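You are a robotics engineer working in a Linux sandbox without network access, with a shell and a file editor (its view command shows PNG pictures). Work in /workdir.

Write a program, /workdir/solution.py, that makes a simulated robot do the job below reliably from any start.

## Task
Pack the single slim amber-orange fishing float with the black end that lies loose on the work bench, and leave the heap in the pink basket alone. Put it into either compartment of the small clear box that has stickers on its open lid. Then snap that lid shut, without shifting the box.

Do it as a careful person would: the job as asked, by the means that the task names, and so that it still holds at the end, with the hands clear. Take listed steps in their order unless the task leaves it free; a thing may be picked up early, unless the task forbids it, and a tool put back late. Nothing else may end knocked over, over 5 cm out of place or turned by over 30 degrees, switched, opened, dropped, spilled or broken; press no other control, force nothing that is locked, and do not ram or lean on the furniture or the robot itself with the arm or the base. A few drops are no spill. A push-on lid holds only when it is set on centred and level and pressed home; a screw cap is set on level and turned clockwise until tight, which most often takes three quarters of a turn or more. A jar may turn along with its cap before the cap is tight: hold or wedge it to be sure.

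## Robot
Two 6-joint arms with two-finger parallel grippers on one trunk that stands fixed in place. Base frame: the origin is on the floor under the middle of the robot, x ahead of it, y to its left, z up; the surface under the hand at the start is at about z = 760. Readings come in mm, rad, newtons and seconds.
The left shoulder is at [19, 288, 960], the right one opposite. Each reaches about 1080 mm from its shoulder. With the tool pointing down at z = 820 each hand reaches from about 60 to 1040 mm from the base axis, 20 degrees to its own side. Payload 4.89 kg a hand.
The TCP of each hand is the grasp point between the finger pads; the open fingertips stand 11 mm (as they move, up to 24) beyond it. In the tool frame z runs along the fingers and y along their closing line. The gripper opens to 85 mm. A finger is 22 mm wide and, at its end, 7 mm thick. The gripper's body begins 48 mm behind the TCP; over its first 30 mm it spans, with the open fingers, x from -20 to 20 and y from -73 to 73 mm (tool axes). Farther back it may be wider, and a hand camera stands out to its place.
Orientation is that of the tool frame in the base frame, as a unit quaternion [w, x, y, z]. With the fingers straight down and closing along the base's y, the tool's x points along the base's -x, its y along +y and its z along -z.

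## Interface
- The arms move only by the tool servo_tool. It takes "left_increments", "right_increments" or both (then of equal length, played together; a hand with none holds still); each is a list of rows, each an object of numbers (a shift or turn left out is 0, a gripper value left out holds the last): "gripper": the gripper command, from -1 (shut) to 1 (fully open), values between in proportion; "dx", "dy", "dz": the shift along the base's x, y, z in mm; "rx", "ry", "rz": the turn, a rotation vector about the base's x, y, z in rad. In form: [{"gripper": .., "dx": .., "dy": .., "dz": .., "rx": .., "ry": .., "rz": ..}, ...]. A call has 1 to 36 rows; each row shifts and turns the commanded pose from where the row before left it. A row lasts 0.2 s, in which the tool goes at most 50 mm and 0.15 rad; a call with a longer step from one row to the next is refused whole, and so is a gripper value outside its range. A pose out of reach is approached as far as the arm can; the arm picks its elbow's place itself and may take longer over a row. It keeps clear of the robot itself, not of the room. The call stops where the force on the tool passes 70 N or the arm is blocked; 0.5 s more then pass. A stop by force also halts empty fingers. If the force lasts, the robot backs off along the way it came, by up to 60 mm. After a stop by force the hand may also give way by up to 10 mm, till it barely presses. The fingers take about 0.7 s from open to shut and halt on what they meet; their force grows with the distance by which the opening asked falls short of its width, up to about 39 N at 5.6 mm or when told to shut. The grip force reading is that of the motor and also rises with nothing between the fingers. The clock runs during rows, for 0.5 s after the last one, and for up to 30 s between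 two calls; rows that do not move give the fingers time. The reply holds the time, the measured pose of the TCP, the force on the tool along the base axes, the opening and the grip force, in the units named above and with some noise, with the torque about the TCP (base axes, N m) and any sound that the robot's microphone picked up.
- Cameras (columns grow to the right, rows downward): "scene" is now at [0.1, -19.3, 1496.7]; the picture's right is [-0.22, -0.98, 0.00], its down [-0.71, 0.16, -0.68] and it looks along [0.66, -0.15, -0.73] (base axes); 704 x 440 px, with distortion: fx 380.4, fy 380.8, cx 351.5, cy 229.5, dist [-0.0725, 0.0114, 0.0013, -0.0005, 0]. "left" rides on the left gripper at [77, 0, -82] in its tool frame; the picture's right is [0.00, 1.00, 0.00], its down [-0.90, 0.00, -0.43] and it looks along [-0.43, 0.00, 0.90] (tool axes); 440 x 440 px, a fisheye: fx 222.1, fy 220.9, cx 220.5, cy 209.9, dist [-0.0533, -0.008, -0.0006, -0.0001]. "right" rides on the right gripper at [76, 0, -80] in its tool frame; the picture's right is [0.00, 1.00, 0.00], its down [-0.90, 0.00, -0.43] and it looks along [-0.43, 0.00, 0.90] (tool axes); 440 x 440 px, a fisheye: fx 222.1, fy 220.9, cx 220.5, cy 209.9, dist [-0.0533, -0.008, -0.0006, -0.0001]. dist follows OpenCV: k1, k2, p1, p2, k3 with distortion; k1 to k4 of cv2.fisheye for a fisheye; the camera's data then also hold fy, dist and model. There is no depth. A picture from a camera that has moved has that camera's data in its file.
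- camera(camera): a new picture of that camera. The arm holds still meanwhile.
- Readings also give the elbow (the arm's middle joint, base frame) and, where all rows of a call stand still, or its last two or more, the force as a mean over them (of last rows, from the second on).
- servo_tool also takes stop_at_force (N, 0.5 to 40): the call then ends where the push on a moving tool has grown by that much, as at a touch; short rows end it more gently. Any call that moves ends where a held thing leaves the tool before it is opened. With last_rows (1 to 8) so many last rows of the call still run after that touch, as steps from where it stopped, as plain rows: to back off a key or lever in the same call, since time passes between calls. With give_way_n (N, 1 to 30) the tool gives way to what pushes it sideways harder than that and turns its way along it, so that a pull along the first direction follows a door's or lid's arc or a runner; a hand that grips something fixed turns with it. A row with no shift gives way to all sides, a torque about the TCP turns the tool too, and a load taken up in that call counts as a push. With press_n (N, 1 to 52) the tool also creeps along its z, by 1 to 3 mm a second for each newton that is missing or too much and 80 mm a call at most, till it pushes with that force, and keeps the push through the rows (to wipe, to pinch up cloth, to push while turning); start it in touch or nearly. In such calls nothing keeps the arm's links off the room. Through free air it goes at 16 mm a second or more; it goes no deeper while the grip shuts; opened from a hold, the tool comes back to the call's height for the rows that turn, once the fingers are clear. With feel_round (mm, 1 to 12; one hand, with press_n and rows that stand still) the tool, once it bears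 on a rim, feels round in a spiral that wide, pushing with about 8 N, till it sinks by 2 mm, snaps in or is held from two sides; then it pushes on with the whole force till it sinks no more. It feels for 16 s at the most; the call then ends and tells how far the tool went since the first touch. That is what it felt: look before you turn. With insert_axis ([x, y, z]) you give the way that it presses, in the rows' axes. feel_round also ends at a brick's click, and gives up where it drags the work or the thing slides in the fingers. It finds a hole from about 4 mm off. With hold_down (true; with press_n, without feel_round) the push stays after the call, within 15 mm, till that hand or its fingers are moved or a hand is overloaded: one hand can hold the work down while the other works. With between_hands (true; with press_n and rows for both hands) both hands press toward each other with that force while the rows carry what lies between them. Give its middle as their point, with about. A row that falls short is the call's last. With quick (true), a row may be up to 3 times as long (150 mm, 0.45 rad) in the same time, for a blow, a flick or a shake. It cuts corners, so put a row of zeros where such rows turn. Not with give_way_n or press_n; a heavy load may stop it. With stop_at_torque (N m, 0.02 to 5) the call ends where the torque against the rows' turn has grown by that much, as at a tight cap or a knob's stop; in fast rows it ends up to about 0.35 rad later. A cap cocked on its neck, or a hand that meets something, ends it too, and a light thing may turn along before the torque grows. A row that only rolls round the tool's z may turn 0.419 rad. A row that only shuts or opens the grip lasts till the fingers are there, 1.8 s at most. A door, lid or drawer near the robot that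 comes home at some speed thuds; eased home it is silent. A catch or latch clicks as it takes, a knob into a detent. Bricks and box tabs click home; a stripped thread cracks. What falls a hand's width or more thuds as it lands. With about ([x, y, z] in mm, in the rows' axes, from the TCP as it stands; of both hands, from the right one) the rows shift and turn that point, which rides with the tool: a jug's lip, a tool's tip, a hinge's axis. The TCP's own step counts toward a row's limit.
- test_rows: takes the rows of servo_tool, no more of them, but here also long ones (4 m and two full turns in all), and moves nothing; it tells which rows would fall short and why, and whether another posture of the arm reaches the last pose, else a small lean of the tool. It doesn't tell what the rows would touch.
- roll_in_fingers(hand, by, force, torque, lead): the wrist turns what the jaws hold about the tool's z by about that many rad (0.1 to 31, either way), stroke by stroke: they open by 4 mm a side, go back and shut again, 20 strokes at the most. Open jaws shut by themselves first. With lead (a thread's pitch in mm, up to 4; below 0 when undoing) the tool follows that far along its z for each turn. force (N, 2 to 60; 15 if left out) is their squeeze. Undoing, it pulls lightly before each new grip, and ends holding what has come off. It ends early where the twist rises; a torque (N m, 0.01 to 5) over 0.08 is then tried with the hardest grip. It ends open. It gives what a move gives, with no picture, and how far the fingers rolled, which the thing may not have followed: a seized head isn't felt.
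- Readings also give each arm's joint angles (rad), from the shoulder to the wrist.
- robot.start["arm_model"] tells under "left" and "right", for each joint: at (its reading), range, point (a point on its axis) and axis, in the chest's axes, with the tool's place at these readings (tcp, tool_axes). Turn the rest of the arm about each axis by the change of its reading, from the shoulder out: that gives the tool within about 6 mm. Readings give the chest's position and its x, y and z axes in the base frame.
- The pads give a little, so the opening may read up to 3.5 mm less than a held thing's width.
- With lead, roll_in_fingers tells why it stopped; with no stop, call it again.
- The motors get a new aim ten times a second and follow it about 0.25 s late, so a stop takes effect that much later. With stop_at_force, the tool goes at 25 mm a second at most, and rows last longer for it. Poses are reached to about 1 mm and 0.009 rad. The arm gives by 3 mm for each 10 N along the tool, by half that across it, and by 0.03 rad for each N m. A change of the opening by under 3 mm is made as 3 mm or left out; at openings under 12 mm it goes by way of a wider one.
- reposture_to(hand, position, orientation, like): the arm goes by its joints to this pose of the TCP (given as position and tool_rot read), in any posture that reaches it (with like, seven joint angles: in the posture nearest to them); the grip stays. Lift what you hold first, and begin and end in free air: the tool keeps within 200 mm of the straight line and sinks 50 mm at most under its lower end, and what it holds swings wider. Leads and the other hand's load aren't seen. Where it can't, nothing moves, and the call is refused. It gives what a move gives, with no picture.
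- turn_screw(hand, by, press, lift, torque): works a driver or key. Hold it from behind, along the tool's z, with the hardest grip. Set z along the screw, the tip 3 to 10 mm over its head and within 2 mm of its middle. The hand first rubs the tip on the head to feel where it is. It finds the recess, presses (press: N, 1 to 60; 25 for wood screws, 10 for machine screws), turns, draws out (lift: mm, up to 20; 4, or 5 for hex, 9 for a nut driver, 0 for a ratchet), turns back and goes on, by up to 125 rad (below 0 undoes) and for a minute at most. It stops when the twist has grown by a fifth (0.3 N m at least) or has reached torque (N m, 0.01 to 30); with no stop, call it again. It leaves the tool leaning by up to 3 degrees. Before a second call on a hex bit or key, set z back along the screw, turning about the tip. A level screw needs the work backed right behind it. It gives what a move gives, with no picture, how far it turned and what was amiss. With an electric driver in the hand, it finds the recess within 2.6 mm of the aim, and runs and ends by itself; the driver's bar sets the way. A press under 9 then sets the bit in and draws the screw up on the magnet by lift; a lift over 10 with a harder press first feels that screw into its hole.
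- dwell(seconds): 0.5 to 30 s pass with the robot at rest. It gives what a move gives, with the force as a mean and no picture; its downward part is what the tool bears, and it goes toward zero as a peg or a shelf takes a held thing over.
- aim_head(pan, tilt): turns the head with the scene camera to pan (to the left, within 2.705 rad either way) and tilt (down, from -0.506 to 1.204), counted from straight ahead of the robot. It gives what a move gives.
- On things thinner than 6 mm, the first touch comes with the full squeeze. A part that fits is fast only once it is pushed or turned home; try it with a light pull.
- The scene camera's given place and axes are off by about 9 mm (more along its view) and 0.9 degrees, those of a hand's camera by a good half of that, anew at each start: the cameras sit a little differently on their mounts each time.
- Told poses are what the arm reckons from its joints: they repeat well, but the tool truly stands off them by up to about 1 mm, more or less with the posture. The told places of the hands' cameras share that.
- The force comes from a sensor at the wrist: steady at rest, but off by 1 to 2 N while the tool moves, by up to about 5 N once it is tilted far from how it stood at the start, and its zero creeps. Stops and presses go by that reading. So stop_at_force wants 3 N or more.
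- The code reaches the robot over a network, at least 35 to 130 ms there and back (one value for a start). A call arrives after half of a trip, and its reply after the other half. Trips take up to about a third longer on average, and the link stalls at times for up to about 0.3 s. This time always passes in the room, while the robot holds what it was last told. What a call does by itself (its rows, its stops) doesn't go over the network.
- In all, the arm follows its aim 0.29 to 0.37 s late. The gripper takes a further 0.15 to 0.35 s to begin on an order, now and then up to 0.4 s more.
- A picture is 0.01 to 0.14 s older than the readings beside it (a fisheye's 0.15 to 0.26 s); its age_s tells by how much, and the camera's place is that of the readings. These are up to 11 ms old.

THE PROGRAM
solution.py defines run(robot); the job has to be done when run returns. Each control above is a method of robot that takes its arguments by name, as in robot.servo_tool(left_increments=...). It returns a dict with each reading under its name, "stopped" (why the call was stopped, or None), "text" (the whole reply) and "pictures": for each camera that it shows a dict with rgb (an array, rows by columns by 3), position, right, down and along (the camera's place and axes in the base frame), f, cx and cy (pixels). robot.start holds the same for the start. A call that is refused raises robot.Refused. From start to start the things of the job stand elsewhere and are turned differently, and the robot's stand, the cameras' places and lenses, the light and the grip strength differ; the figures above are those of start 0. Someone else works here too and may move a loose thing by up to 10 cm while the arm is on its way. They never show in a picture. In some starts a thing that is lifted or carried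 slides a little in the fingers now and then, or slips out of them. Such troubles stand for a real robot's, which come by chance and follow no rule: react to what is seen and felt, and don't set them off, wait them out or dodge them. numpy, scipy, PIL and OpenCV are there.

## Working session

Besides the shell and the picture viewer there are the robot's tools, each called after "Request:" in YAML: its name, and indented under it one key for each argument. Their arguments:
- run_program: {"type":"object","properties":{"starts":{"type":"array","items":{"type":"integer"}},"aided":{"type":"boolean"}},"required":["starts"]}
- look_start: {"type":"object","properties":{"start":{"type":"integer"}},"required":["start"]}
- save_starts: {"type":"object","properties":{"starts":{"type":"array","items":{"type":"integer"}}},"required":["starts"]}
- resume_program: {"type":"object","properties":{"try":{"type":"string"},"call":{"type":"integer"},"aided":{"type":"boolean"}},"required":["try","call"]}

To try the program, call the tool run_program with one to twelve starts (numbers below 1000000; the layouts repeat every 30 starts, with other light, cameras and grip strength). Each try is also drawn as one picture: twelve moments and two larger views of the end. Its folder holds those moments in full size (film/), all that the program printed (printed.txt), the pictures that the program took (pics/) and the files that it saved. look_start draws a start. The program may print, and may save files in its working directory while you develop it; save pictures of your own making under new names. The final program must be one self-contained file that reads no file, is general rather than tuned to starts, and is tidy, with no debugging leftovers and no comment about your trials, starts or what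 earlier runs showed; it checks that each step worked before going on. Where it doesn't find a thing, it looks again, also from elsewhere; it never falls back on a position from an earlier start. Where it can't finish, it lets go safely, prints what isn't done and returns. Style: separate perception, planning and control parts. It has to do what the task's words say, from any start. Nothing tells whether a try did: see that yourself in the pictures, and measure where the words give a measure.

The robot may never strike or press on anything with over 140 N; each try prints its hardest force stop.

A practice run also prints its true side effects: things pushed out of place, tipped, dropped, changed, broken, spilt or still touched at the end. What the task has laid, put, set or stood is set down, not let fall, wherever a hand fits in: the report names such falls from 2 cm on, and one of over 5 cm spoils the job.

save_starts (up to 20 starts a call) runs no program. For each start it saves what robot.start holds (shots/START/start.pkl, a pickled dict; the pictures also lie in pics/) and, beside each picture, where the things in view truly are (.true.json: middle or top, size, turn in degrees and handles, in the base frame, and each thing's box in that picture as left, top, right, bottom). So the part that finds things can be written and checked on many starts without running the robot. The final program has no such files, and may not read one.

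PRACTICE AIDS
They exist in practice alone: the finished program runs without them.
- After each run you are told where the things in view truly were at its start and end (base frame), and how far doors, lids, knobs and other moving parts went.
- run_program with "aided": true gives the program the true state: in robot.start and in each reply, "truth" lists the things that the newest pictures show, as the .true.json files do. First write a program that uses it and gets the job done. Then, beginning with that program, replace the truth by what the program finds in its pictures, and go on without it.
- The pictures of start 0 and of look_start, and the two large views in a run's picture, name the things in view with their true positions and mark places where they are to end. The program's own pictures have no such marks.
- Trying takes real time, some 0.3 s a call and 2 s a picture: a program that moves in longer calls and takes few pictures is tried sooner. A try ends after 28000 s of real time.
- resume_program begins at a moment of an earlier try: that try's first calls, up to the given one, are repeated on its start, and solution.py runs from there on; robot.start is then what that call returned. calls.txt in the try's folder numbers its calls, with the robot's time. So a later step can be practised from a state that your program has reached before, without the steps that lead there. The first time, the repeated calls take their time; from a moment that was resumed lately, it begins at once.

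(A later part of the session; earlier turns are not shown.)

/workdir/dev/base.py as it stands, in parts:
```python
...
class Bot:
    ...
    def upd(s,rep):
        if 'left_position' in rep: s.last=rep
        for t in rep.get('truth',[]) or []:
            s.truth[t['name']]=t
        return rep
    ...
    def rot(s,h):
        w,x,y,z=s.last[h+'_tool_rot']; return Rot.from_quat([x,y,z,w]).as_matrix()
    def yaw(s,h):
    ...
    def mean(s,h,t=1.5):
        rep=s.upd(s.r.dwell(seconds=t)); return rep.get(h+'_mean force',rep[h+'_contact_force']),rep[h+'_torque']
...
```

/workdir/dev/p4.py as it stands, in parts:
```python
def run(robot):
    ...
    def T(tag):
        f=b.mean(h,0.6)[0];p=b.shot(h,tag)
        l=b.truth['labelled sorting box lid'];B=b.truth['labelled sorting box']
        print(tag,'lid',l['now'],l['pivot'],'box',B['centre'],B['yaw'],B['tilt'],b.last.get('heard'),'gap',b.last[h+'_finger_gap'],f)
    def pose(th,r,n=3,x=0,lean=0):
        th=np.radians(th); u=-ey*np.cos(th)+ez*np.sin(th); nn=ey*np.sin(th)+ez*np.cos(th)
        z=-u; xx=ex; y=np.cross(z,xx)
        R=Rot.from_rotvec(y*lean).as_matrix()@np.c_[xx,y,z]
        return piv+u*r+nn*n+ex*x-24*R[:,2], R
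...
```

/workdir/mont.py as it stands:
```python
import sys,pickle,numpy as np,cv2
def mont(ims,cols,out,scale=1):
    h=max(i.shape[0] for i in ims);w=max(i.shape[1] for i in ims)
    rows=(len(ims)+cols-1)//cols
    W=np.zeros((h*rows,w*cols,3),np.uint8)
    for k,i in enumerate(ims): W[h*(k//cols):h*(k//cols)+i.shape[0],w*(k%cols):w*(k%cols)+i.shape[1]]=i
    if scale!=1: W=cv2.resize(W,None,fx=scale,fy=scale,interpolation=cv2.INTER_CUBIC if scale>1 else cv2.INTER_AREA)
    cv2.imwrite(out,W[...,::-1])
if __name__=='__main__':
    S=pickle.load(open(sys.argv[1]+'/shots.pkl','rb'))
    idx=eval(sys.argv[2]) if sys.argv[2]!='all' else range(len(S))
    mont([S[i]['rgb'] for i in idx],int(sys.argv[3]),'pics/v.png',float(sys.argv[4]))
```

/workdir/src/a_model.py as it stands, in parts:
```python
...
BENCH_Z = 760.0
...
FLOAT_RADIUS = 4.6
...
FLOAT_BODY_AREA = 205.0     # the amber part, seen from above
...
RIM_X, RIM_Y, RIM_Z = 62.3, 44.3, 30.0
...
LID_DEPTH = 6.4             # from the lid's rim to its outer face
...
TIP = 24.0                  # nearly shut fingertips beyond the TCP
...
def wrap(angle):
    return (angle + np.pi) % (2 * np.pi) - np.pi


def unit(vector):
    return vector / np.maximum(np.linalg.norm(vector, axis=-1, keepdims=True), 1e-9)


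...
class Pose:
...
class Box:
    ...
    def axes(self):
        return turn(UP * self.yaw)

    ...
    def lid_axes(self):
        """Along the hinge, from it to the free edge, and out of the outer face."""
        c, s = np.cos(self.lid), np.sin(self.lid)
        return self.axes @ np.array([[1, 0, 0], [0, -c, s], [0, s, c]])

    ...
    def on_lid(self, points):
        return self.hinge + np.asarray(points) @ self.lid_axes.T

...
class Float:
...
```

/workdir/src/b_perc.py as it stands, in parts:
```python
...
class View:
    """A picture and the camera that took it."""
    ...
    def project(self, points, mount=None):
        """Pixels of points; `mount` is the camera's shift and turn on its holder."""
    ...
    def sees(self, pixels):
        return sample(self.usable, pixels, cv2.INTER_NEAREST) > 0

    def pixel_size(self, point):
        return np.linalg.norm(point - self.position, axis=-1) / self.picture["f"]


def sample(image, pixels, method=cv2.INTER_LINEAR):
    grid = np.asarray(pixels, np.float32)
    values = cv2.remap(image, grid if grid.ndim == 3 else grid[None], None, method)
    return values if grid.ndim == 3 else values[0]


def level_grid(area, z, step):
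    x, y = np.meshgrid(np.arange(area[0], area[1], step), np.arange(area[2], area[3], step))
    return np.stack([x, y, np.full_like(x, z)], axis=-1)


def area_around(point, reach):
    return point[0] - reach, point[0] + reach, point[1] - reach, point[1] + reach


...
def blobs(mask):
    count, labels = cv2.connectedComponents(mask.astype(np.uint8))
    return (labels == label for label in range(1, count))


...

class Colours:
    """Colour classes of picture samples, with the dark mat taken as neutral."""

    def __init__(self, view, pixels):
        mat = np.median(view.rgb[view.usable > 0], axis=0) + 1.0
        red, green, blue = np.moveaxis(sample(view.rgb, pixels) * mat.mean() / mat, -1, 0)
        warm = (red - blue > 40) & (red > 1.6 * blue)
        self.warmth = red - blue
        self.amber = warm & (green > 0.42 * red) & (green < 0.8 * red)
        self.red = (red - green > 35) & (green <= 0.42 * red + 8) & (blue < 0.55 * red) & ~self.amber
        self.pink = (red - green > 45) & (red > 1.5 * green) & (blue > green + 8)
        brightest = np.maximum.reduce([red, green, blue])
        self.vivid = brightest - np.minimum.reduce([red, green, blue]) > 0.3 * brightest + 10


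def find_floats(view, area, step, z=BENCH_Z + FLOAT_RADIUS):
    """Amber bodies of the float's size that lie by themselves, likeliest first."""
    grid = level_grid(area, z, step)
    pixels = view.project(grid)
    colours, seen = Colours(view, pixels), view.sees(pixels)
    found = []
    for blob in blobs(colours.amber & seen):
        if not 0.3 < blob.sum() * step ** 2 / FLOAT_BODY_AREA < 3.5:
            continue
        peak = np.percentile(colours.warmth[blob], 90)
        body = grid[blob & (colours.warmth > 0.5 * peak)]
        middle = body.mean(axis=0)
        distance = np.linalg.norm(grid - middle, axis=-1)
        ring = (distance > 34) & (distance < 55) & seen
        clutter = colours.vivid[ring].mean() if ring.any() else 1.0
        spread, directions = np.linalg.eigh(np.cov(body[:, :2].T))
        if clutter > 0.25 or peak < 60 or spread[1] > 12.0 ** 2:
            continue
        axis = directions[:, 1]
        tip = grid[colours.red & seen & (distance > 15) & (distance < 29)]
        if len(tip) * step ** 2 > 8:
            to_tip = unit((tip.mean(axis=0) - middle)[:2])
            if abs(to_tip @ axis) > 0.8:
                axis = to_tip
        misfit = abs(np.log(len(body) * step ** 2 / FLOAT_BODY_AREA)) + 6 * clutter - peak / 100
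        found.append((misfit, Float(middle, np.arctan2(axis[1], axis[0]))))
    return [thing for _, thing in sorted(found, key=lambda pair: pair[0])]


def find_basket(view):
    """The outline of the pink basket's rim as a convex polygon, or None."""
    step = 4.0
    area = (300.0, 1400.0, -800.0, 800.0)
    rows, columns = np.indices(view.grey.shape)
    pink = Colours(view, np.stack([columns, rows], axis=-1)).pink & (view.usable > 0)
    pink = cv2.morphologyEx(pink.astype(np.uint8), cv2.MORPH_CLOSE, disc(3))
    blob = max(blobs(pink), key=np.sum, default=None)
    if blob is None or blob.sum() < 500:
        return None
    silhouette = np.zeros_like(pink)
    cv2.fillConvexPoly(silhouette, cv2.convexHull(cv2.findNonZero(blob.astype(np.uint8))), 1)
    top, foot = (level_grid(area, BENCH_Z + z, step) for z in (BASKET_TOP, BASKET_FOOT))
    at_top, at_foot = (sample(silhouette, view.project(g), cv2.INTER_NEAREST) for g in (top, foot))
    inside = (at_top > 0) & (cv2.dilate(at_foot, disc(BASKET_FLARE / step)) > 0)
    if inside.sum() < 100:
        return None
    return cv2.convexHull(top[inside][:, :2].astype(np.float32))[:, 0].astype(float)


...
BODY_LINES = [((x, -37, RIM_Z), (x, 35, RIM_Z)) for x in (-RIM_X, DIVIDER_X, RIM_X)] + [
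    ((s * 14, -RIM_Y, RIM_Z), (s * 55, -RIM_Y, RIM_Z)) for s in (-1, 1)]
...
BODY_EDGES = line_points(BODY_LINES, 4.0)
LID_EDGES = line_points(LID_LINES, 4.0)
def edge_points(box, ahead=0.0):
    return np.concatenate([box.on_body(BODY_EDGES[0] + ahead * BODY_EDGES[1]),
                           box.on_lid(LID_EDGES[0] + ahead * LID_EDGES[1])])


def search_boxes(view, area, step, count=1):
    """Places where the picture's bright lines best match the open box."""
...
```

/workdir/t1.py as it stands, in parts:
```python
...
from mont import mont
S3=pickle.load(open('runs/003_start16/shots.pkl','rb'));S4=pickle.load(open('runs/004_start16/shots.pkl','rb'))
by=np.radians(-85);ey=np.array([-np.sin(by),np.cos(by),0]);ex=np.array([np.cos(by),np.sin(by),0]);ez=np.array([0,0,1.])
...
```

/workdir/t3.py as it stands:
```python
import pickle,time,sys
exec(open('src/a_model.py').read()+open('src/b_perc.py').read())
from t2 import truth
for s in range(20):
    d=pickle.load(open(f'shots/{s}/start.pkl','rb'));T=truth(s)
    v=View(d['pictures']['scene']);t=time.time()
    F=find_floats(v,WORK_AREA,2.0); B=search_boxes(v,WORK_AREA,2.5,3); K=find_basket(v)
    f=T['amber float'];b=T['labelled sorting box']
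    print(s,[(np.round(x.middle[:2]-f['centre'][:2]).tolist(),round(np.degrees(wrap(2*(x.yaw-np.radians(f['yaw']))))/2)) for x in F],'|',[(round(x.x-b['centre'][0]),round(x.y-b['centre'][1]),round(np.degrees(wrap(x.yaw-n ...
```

View /workdir/pics/v.png

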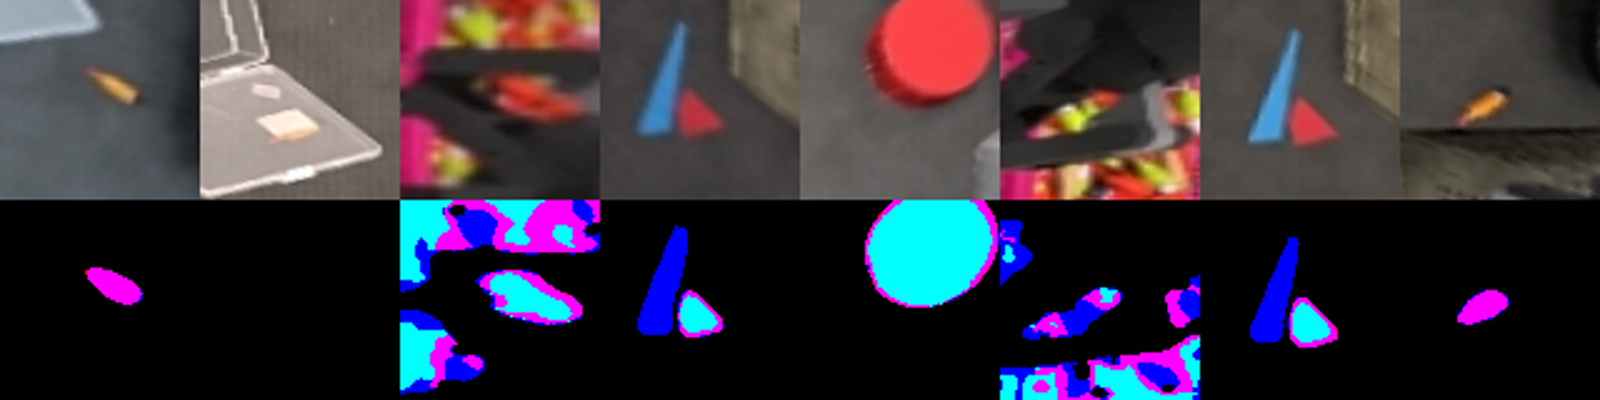

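```bash
cd /workdir; python3 - <<'E'
s=open('src/b_perc.py').read()
a=s.index('class Colours:'); b=s.index('def find_basket')
s=s[:a]+'''class Colours:
    """Colour classes of picture samples, with the dark mat taken as neutral."""

    def __init__(self, view, pixels):
        rgb, grey = view.rgb[view.usable > 0], view.grey[view.usable > 0]
        low, high = np.percentile(grey, (15, 55))
        mat = np.median(rgb[(grey >= low) & (grey <= high)], axis=0) + 1.0
        red, green, blue = np.moveaxis(sample(view.rgb, pixels) * mat.mean() / mat, -1, 0)
        self.warmth = red - blue
        warm = (self.warmth > 35) & (red > 1.5 * blue)
        hue = (green - blue) / np.maximum(self.warmth, 1.0)
        self.amber = warm & (hue > 0.3) & (hue < 0.75)
        self.red = warm & (hue < 0.22)
        self.pink = (red - green > 45) & (red > 1.5 * green) & (blue > green + 8)
        brightest = np.maximum.reduce([red, green, blue])
        self.vivid = brightest - np.minimum.reduce([red, green, blue]) > 0.3 * brightest + 10


def find_floats(view, area, step, z=BENCH_Z + FLOAT_RADIUS):
    """Amber bodies of the float's size that lie by themselves, likeliest first."""
    grid = level_grid(area, z, step)
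    pixels = view.project(grid)
    colours, seen = Colours(view, pixels), view.sees(pixels)
    found = []
    for blob in blobs(colours.amber & seen):
        if blob.sum() * step ** 2 < 0.3 * FLOAT_BODY_AREA:
            continue
        peak = np.percentile(colours.warmth[blob], 90)
        body = grid[blob & (colours.warmth > 0.5 * peak)]
        middle = body.mean(axis=0)
        size = len(body) * step ** 2 / FLOAT_BODY_AREA
        blur = view.pixel_size(middle)
        if peak < 60 or not 0.4 < size < 1.6 + 0.6 * blur:
            continue
        distance = np.linalg.norm(grid - middle, axis=-1)
        ring = (distance > 34) & (distance < 55) & seen
        clutter = colours.vivid[ring].mean() if ring.any() else 1.0
        spread, directions = np.linalg.eigh(np.cov(body[:, :2].T))
        if clutter > 0.25 or np.sqrt(spread[1]) > 9.0 + 2.0 * blur:
            continue
        axis = directions[:, 1]
        tip = grid[colours.red & seen & (distance > 14) & (distance < 30)]
        if len(tip) * step ** 2 > 6:
            to_tip = unit((tip.mean(axis=0) - middle)[:2])
            if abs(to_tip @ axis) > 0.8:
                axis = to_tip
        misfit = abs(np.log(size)) + 6 * clutter - peak / 100
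        found.append((misfit, Float(middle, np.arctan2(axis[1], axis[0]))))
    return [thing for _, thing in sorted(found, key=lambda pair: pair[0])]


def find_held_float(view, pose):
    """Where the amber body sits between the pads, along the tool's x, or None."""
    step = 0.5
    local = level_grid((-35.0, 35.0, -9.0, 9.0), TIP - 3.0, step)
    amber = Colours(view, view.project(pose.position + local @ pose.axes.T)).amber
    if amber.sum() * step ** 2 < 0.3 * FLOAT_BODY_AREA:
        return None
    return float(local[amber][:, 0].mean())


def cross_sights(first, second):
    """The point seen at two (camera position, apparent point) pairs."""
    (a, at_a), (b, at_b) = first, second
    u, v = unit(at_a - a), unit(at_b - b)
    s, t = np.linalg.lstsq(np.stack([u, -v], axis=1), b - a, rcond=None)[0]
    return (a + s * u + b + t * v) / 2


'''+s[b:]
s=s.replace('''    found = []
    smooth = cv2.GaussianBlur(best, (0, 0), 0.8)
''','''    xx, _, yy = layers[round(BENCH_Z + RIM_Z)]
    busy = cv2.blur(np.minimum(np.abs(xx + yy), 0.4), (2 * inset + 1,) * 2)[inset:-inset, inset:-inset]
    smooth = cv2.GaussianBlur(best, (0, 0), 0.8) - 8.0 * busy
    found = []
''')
s+='''# Stickers on the lid: middle along the hinge and out from it, width, height.
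STICKERS = ((33.5, 48.5, 32.0, 17.0), (45.0, 19.5, 13.0, 13.0), (-36.0, 22.5, 17.0, 12.0))


def sticker_match(view, box):
    """How well the lid's face, at the box's lid angle, shows the stickers (-1 to 1)."""
    local = level_grid((-56.0, 56.0, 9.0, 82.0), LID_DEPTH, 1.0)
    pixels = view.project(box.on_lid(local))
    seen = view.sees(pixels)
    facing = unit(view.position - box.on_lid([0, 45, 0])) @ box.lid_axes[:, 2]
    if seen.mean() < 0.6 or abs(facing) < 0.15:
        return 0.0
    pattern = np.zeros(seen.shape, np.float32)
    for x, y, width, height in STICKERS:
        pattern[(abs(local[..., 0] - x) < width / 2) & (abs(local[..., 1] - y) < height / 2)] = 1
    face = sample(view.grey, pixels)
    face[~seen] = np.median(face[seen])
    face, pattern = (cv2.GaussianBlur(a, (0, 0), 1.5) - cv2.GaussianBlur(a, (0, 0), 15)
                     for a in (face, pattern))
    return float(np.corrcoef(face[seen], pattern[seen])[0, 1])


def find_lid_angle(view, box):
    angles = np.radians(np.arange(0.0, 183.0, 3.0))
    return float(max(angles, key=lambda a: sticker_match(view, replace(box, lid=a))))


def measure_edges(view, box, reach):
    """The bright line nearest to each edge point: pixels, normals, in sight, found."""
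    points = edge_points(box)
    pixels = view.project(points)
    normals = unit(view.project(edge_points(box, 1.0)) - pixels) @ np.array([[0, 1], [-1, 0]])
    steps = np.arange(-reach, reach + 0.01, 0.125)
    flank = (1.6 + 0.9 / view.pixel_size(points))[:, None]
    smooth = cv2.GaussianBlur(view.grey, (0, 0), 0.7)
    numbers = np.concatenate([BODY_EDGES[2], LID_EDGES[2] + len(BODY_LINES)])
    order = np.arange(len(numbers))
    neighbours = (numbers[:, None] == numbers) & (abs(order[:, None] - order) <= 1)
    neighbours = neighbours / neighbours.sum(axis=1, keepdims=True)

    def profile(shift):
        places = pixels[:, None] + (steps + shift)[..., None] * normals[:, None]
        return neighbours @ sample(smooth, places, cv2.INTER_CUBIC)

    middle, before, after = profile(0 * flank), profile(-flank), profile(flank)
    strength = middle - np.maximum(before, after)
    peak = (2 * middle - before - after) * (strength > 0)
    best = (peak * np.exp(-0.5 * (steps / (1.5 * reach)) ** 2)).argmax(axis=1)
    near = abs(steps - steps[best][:, None]) < 1.0
    best = np.where(near, peak, -1.0).argmax(axis=1)
    in_sight = view.sees(pixels)
    found = in_sight & (strength[order, best] > 4.0) & (abs(steps[best]) < reach - 0.1)
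    return pixels + steps[best][:, None] * normals, normals, in_sight, found


class BoxTracker:
    """The box's pose and the hand cameras' mounts, refined picture by picture."""

    LOOSE = np.array([30.0, 30.0, 1.0, 0.3, 0.3])
    NUDGED = np.array([3.0, 3.0, 0.3, 0.03, 0.06])
    MOUNT = np.array([3.0, 3.0, 4.5, 0.006, 0.006, 0.006])
    ARM_ERROR = 0.4

    def __init__(self):
        self.mean = np.zeros(17)
        self.covariance = np.diag(np.concatenate([self.LOOSE, self.MOUNT, self.MOUNT]) ** 2)

    @property
    def box(self):
        return Box(*self.mean[:5])

    @staticmethod
    def _mount_slice(side):
        return slice(5, 11) if side == "left" else slice(11, 17)

    def mount(self, side):
        return self.mean[self._mount_slice(side)].copy()

    def restart(self, box):
        self.mean[:5] = box.x, box.y, box.z, box.yaw, box.lid
        self.covariance[:5] = self.covariance[:, :5] = 0.0
        self.covariance[:5, :5] = np.diag(self.LOOSE ** 2)

    def touched(self, lid=None):
        """Allow for a small shift of the box, and for a new lid angle."""
        self.covariance[:5, :5] += np.diag(self.NUDGED ** 2)
        if lid is not None:
            self.mean[4] = lid

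    def update(self, view, side, guess=None):
        """Take in a picture; False, and no change, where it doesn't show the box there."""
        mount = self._mount_slice(side)
        prior_mean = np.concatenate([self.mean, np.zeros(3)])
        prior = np.eye(20) / self.ARM_ERROR ** 2
        prior[:17, :17] = np.linalg.inv(self.covariance)
        state = prior_mean.copy()
        if guess is not None:
            state[[0, 1, 3]] = guess.x, guess.y, state[3] + wrap(guess.yaw - state[3])
        deltas = 0.02 / np.sqrt(np.diag(prior))

        def predict(s):
            return view.project(edge_points(Box(*s[:5])) + s[17:], s[mount])

        for reach in (8.0, 5.0, 3.0, 2.5):
            view.mount = state[mount]
            pixels, normals, in_sight, found = measure_edges(view, Box(*state[:5]), reach)
            base = predict(state)
            slope = np.stack([((predict(state + d * e) - base) * normals).sum(axis=1) / d
                              for d, e in zip(deltas, np.eye(20))], axis=1)
            offset, change = ((pixels - base) * normals).sum(axis=1), np.zeros(20)
            for scale in np.geomspace(reach, 0.7, 6):
                weight = found / (1 + ((offset - slope @ change) / scale) ** 2)
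                information = prior + slope.T @ (weight[:, None] * slope)
                change = np.linalg.solve(information, slope.T @ (weight * offset) + prior @ (prior_mean - state))
            state = state + change
        agrees = found & (abs(offset - slope @ change) < 1.2)
        surprise = (state - prior_mean) @ prior @ (state - prior_mean)
        self.report = (int(agrees.sum()), int(in_sight.sum()), round(surprise, 1))
        accepted = agrees.sum() > max(25, 0.55 * in_sight.sum()) and surprise < 40
        if accepted:
            self.mean, self.covariance = state[:17], np.linalg.inv(information)[:17, :17]
        view.mount = self.mount(side)
        return accepted


'''
open('src/b_perc.py','w').write(s)
E
python3 t3.py | cut -c1-150
cat > t5.py <<'E'
import pickle,time,sys
exec(open('src/a_model.py').read()+open('src/b_perc.py').read())
from mont import mont
def V(p):
    st=p['state'];h=p['cam'];w,x,y,z=st[h+'_tool_rot']
    return View(p,Pose(np.array(st[h+'_position']),Rotation.from_quat([x,y,z,w]).as_matrix()),st[h+'_finger_gap'])
S3=pickle.load(open('runs/003_start16/shots.pkl','rb'));S4=pickle.load(open('runs/005_start16/shots.pkl','rb'))
T=BoxTracker();ims=[]
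v=V(S3[2]); g=search_boxes(v,area_around([484,98],130),1.5)[0]; print(g,g.score); T.restart(g)
for p in [S3[2],S3[3],S3[0],S3[1],S4[2],S4[3],S4[8],S4[9],S4[-1]]:
    v=V(p); L=[t for t in p['truth'] if 'lid' in t['name'] and 'sorting' in t['name']][0]
    if L['now']<110: T.touched(np.radians(L['now']))
    t=time.time();ok=T.update(v,'left'); b=T.box
    print(p['tag'],ok,T.report,np.round([b.x,b.y,b.z,np.degrees(b.yaw),np.degrees(b.lid)],1),np.round(T.mount('left')*[1,1,1,57,57,57],2),round(sticker_match(v,b),2),round(np.degrees(find_lid_angle(v,b))),L['now'],round(time.time()-t,2))
    im=cv2.resize((v.rgb*(0.6+0.4*v.usable[...,None])).astype(np.uint8),None,fx=1.5,fy=1.5)
    px,n,s,f=measure_edges(v,b,2.5)
    for q,ff in zip(v.project(edge_points(b)),f): cv2.circle(im,tuple(((q+.5)*1.5-.5).round().astype(int)),1,(0,255,0) if ff else (255,0,0),-1)
    ims.append(im)
mont([ims[i] for i in (0,2,4,6,7,8)],3,'pics/v.png')
E
python3 t5.py
```

```text
0 [([-16.0, 3.0], 0)] | [(-18, 3, 1, 3.8), (-226, -290, -152, 2.37), (-321, 248, -152, 2.35)] | (array([ 780., -196.]), array([1052.,   88.])) 0.7
1 [([10.0, -4.0], -3)] | [(8, -6, -1, 3.85), (-50, -233, -154, 2.34), (515, -193, 26, 2.25)] | (array([ 760., -160.]), array([1044.,  128.])) 0.7
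2 [([21.0, -8.0], 2)] | [(24, -12, 0, 3.82), (347, 630, -36, 2.18), (-116, -160, 147, 2.16)] | (array([ 828., -164.]), array([1120.,  112.])) 0.6
3 [([25.0, -3.0], 0)] | [(14, -8, -2, 3.75), (-48, -44, -2, 2.2), (-166, -241, 58, 2.09)] | (array([ 884., -276.]), array([1180.,   24.])) 0.6
4 [([5.0, 11.0], 1)] | [(2, 16, 0, 3.74), (-51, -32, 9, 2.11), (156, 256, 144, 2.02)] | (array([ 856., -180.]), array([1140.,  108.])) 0.6
5 [([-14.0, 4.0], 3)] | [(-10, 4, -2, 3.78), (84, 246, 112, 2.25), (-153, 334, -158, 2.22)] | (array([ 836., -168.]), array([1104.,   88.])) 0.6
6 [([-23.0, 1.0], -5)] | [(-30, 10, 1, 3.57), (-313, 415, 19, 2.42), (-226, -120, 22, 2.08)] | (array([ 764., -196.]), array([1016.,   36.])) 0.6
7 [([-3.0, -5.0], 2)] | [(-14, 2, 2, 3.96), (-76, -40, -4, 2.35), (172, 590, -127, 2.3)] | (array([ 836., -200.]), array([1100.,   84.])) 0.6
8 [([13.0, 15.0], -1)] | [(9, 1, 1, 3.8), (266, 808, 100, 2.29), (-264, 491, -74, 2.23)] | (array([ 764., -148.]), array([1052.,  116.])) 0.6
9 [([-3.0, 5.0], 0)] | [(0, 3, 1, 3.92), (180, 303, -89, 2.27), (-133, 290, -89, 2.17)] | (array([ 844., -148.]), array([1116.,  132.])) 0.6
10 [([12.0, -12.0], -3)] | [(6, -12, -1, 3.64), (-116, -452, -145, 2.15), (-116, -372, -145, 2.12)] | (array([ 860., -172.]), array([1144.,  124.])) 0
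11 [([-6.0, -5.0], 1)] | [(-5, -4, 0, 3.94), (-15, 491, 180, 2.45), (85, 494, 0, 2.27)] | (array([ 844., -152.]), array([1120.,  136.])) 0.6
12 [([-3.0, -2.0], 0)] | [(-6, 2, 1, 3.87), (-192, 237, 112, 2.57), (-102, -328, 112, 2.5)] | (array([ 800., -208.]), array([1084.,   88.])) 0.6
13 [([12.0, -14.0], 2)] | [(11, -13, -1, 3.68), (166, 237, 11, 2.29), (-82, -68, 11, 2.22)] | (array([ 816., -188.]), array([936.,  68.])) 0.6
14 [([-9.0, 6.0], 0)] | [(-13, 4, 1, 3.88), (-76, -374, -101, 2.29), (-156, 174, -101, 2.28)] | (array([ 792., -204.]), array([1064.,   84.])) 0.6
15 [([30.0, 29.0], 3)] | [(22, 19, 1, 3.76), (-230, -194, -53, 2.26), (-63, 484, 127, 2.22)] | (array([ 836., -188.]), array([1132.,  100.])) 0.6
16 [([-9.0, -4.0], 2), ([355.0, -87.0], -61)] | [(-9, -8, 1, 3.68), (111, 7, 1, 2.6), (-64, -463, 175, 2.46)] | (array([ 740., -120.]), array([976.,  
17 [] | [(-4, 23, 2, 3.67), (-92, -440, 104, 2.33), (58, 360, -76, 2.26)] | (array([ 804., -168.]), array([1080.,  112.])) 0.6
18 [([2.0, -11.0], 0)] | [(-4, -12, 1, 3.81), (-137, 295, -155, 2.4), (106, -38, -86, 2.35)] | (array([ 800., -268.]), array([1080.,   20.])) 0.6
19 [([7.0, 5.0], -1)] | [(4, 7, 1, 3.97), (-286, 287, -101, 2.4), (-189, -263, -101, 2.34)] | (array([ 752., -196.]), array([1024.,   88.])) 0.6
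Box(x=np.float64(485.0), y=np.float64(97.5), z=760.0, yaw=-1.4660766124725342, lid=np.float64(2.0943951023931953)) 3.0827908515930176
after True (96, 96, np.float64(1.2)) [485.2  97.  760.2 -85.2 117.6] [-0.   -0.88  4.18 -0.01 -0.11 -0.05] 0.0 36 120.1 0.05
behind True (137, 137, np.float64(5.3)) [484.8  98.4 760.2 -84.9 119.4] [-0.07 -0.57  3.21  0.13  0.18 -0.13] 0.94 117 120.1 0.08
over True (67, 67, np.float64(0.2)) [485.   98.3 760.2 -84.9 119.3] [-0.07 -0.57  3.23  0.09  0.16 -0.15] 0.0 0 120.1 0.04
released True (46, 46, np.float64(3.3)) [485.6  98.3 760.2 -84.9 119.1] [-0.07 -0.54  3.5  -0.02  0.12 -0.16] 0.0 0 120.1 0.04
above True (119, 137, np.float64(2.7)) [485.8  97.8 760.2 -84.9 119.5] [-0.61 -0.01  3.58  0.08  0.16 -0.18] 0.0 111 120.1 0.07
around True (102, 137, np.float64(0.4)) [485.8  97.8 760.2 -84.9 119.5] [-0.69  0.04  3.58  0.09  0.19 -0.17] 0.0 111 120.1 0.08
out True (108, 137, np.float64(1.9)) [483.   97.1 759.5 -85.8  60.3] [-0.9  -0.23  3.96  0.12  0.19 -0.2 ] 0.0 51 60.1 0.07
top True (104, 137, np.float64(0.2)) [483.4  96.5 759.6 -85.7  60.4] [-0.96 -0.28  4.04  0.12  0.2  -0.19] 0.0 48 60.1 0.06
end True (114, 137, np.float64(3.5)) [483.7  96.2 760.1 -85.8   1.2] [-1.04 -0.37  4.18  0.12  0.22 -0.19] 0.82 0 -0.0 0.07
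```

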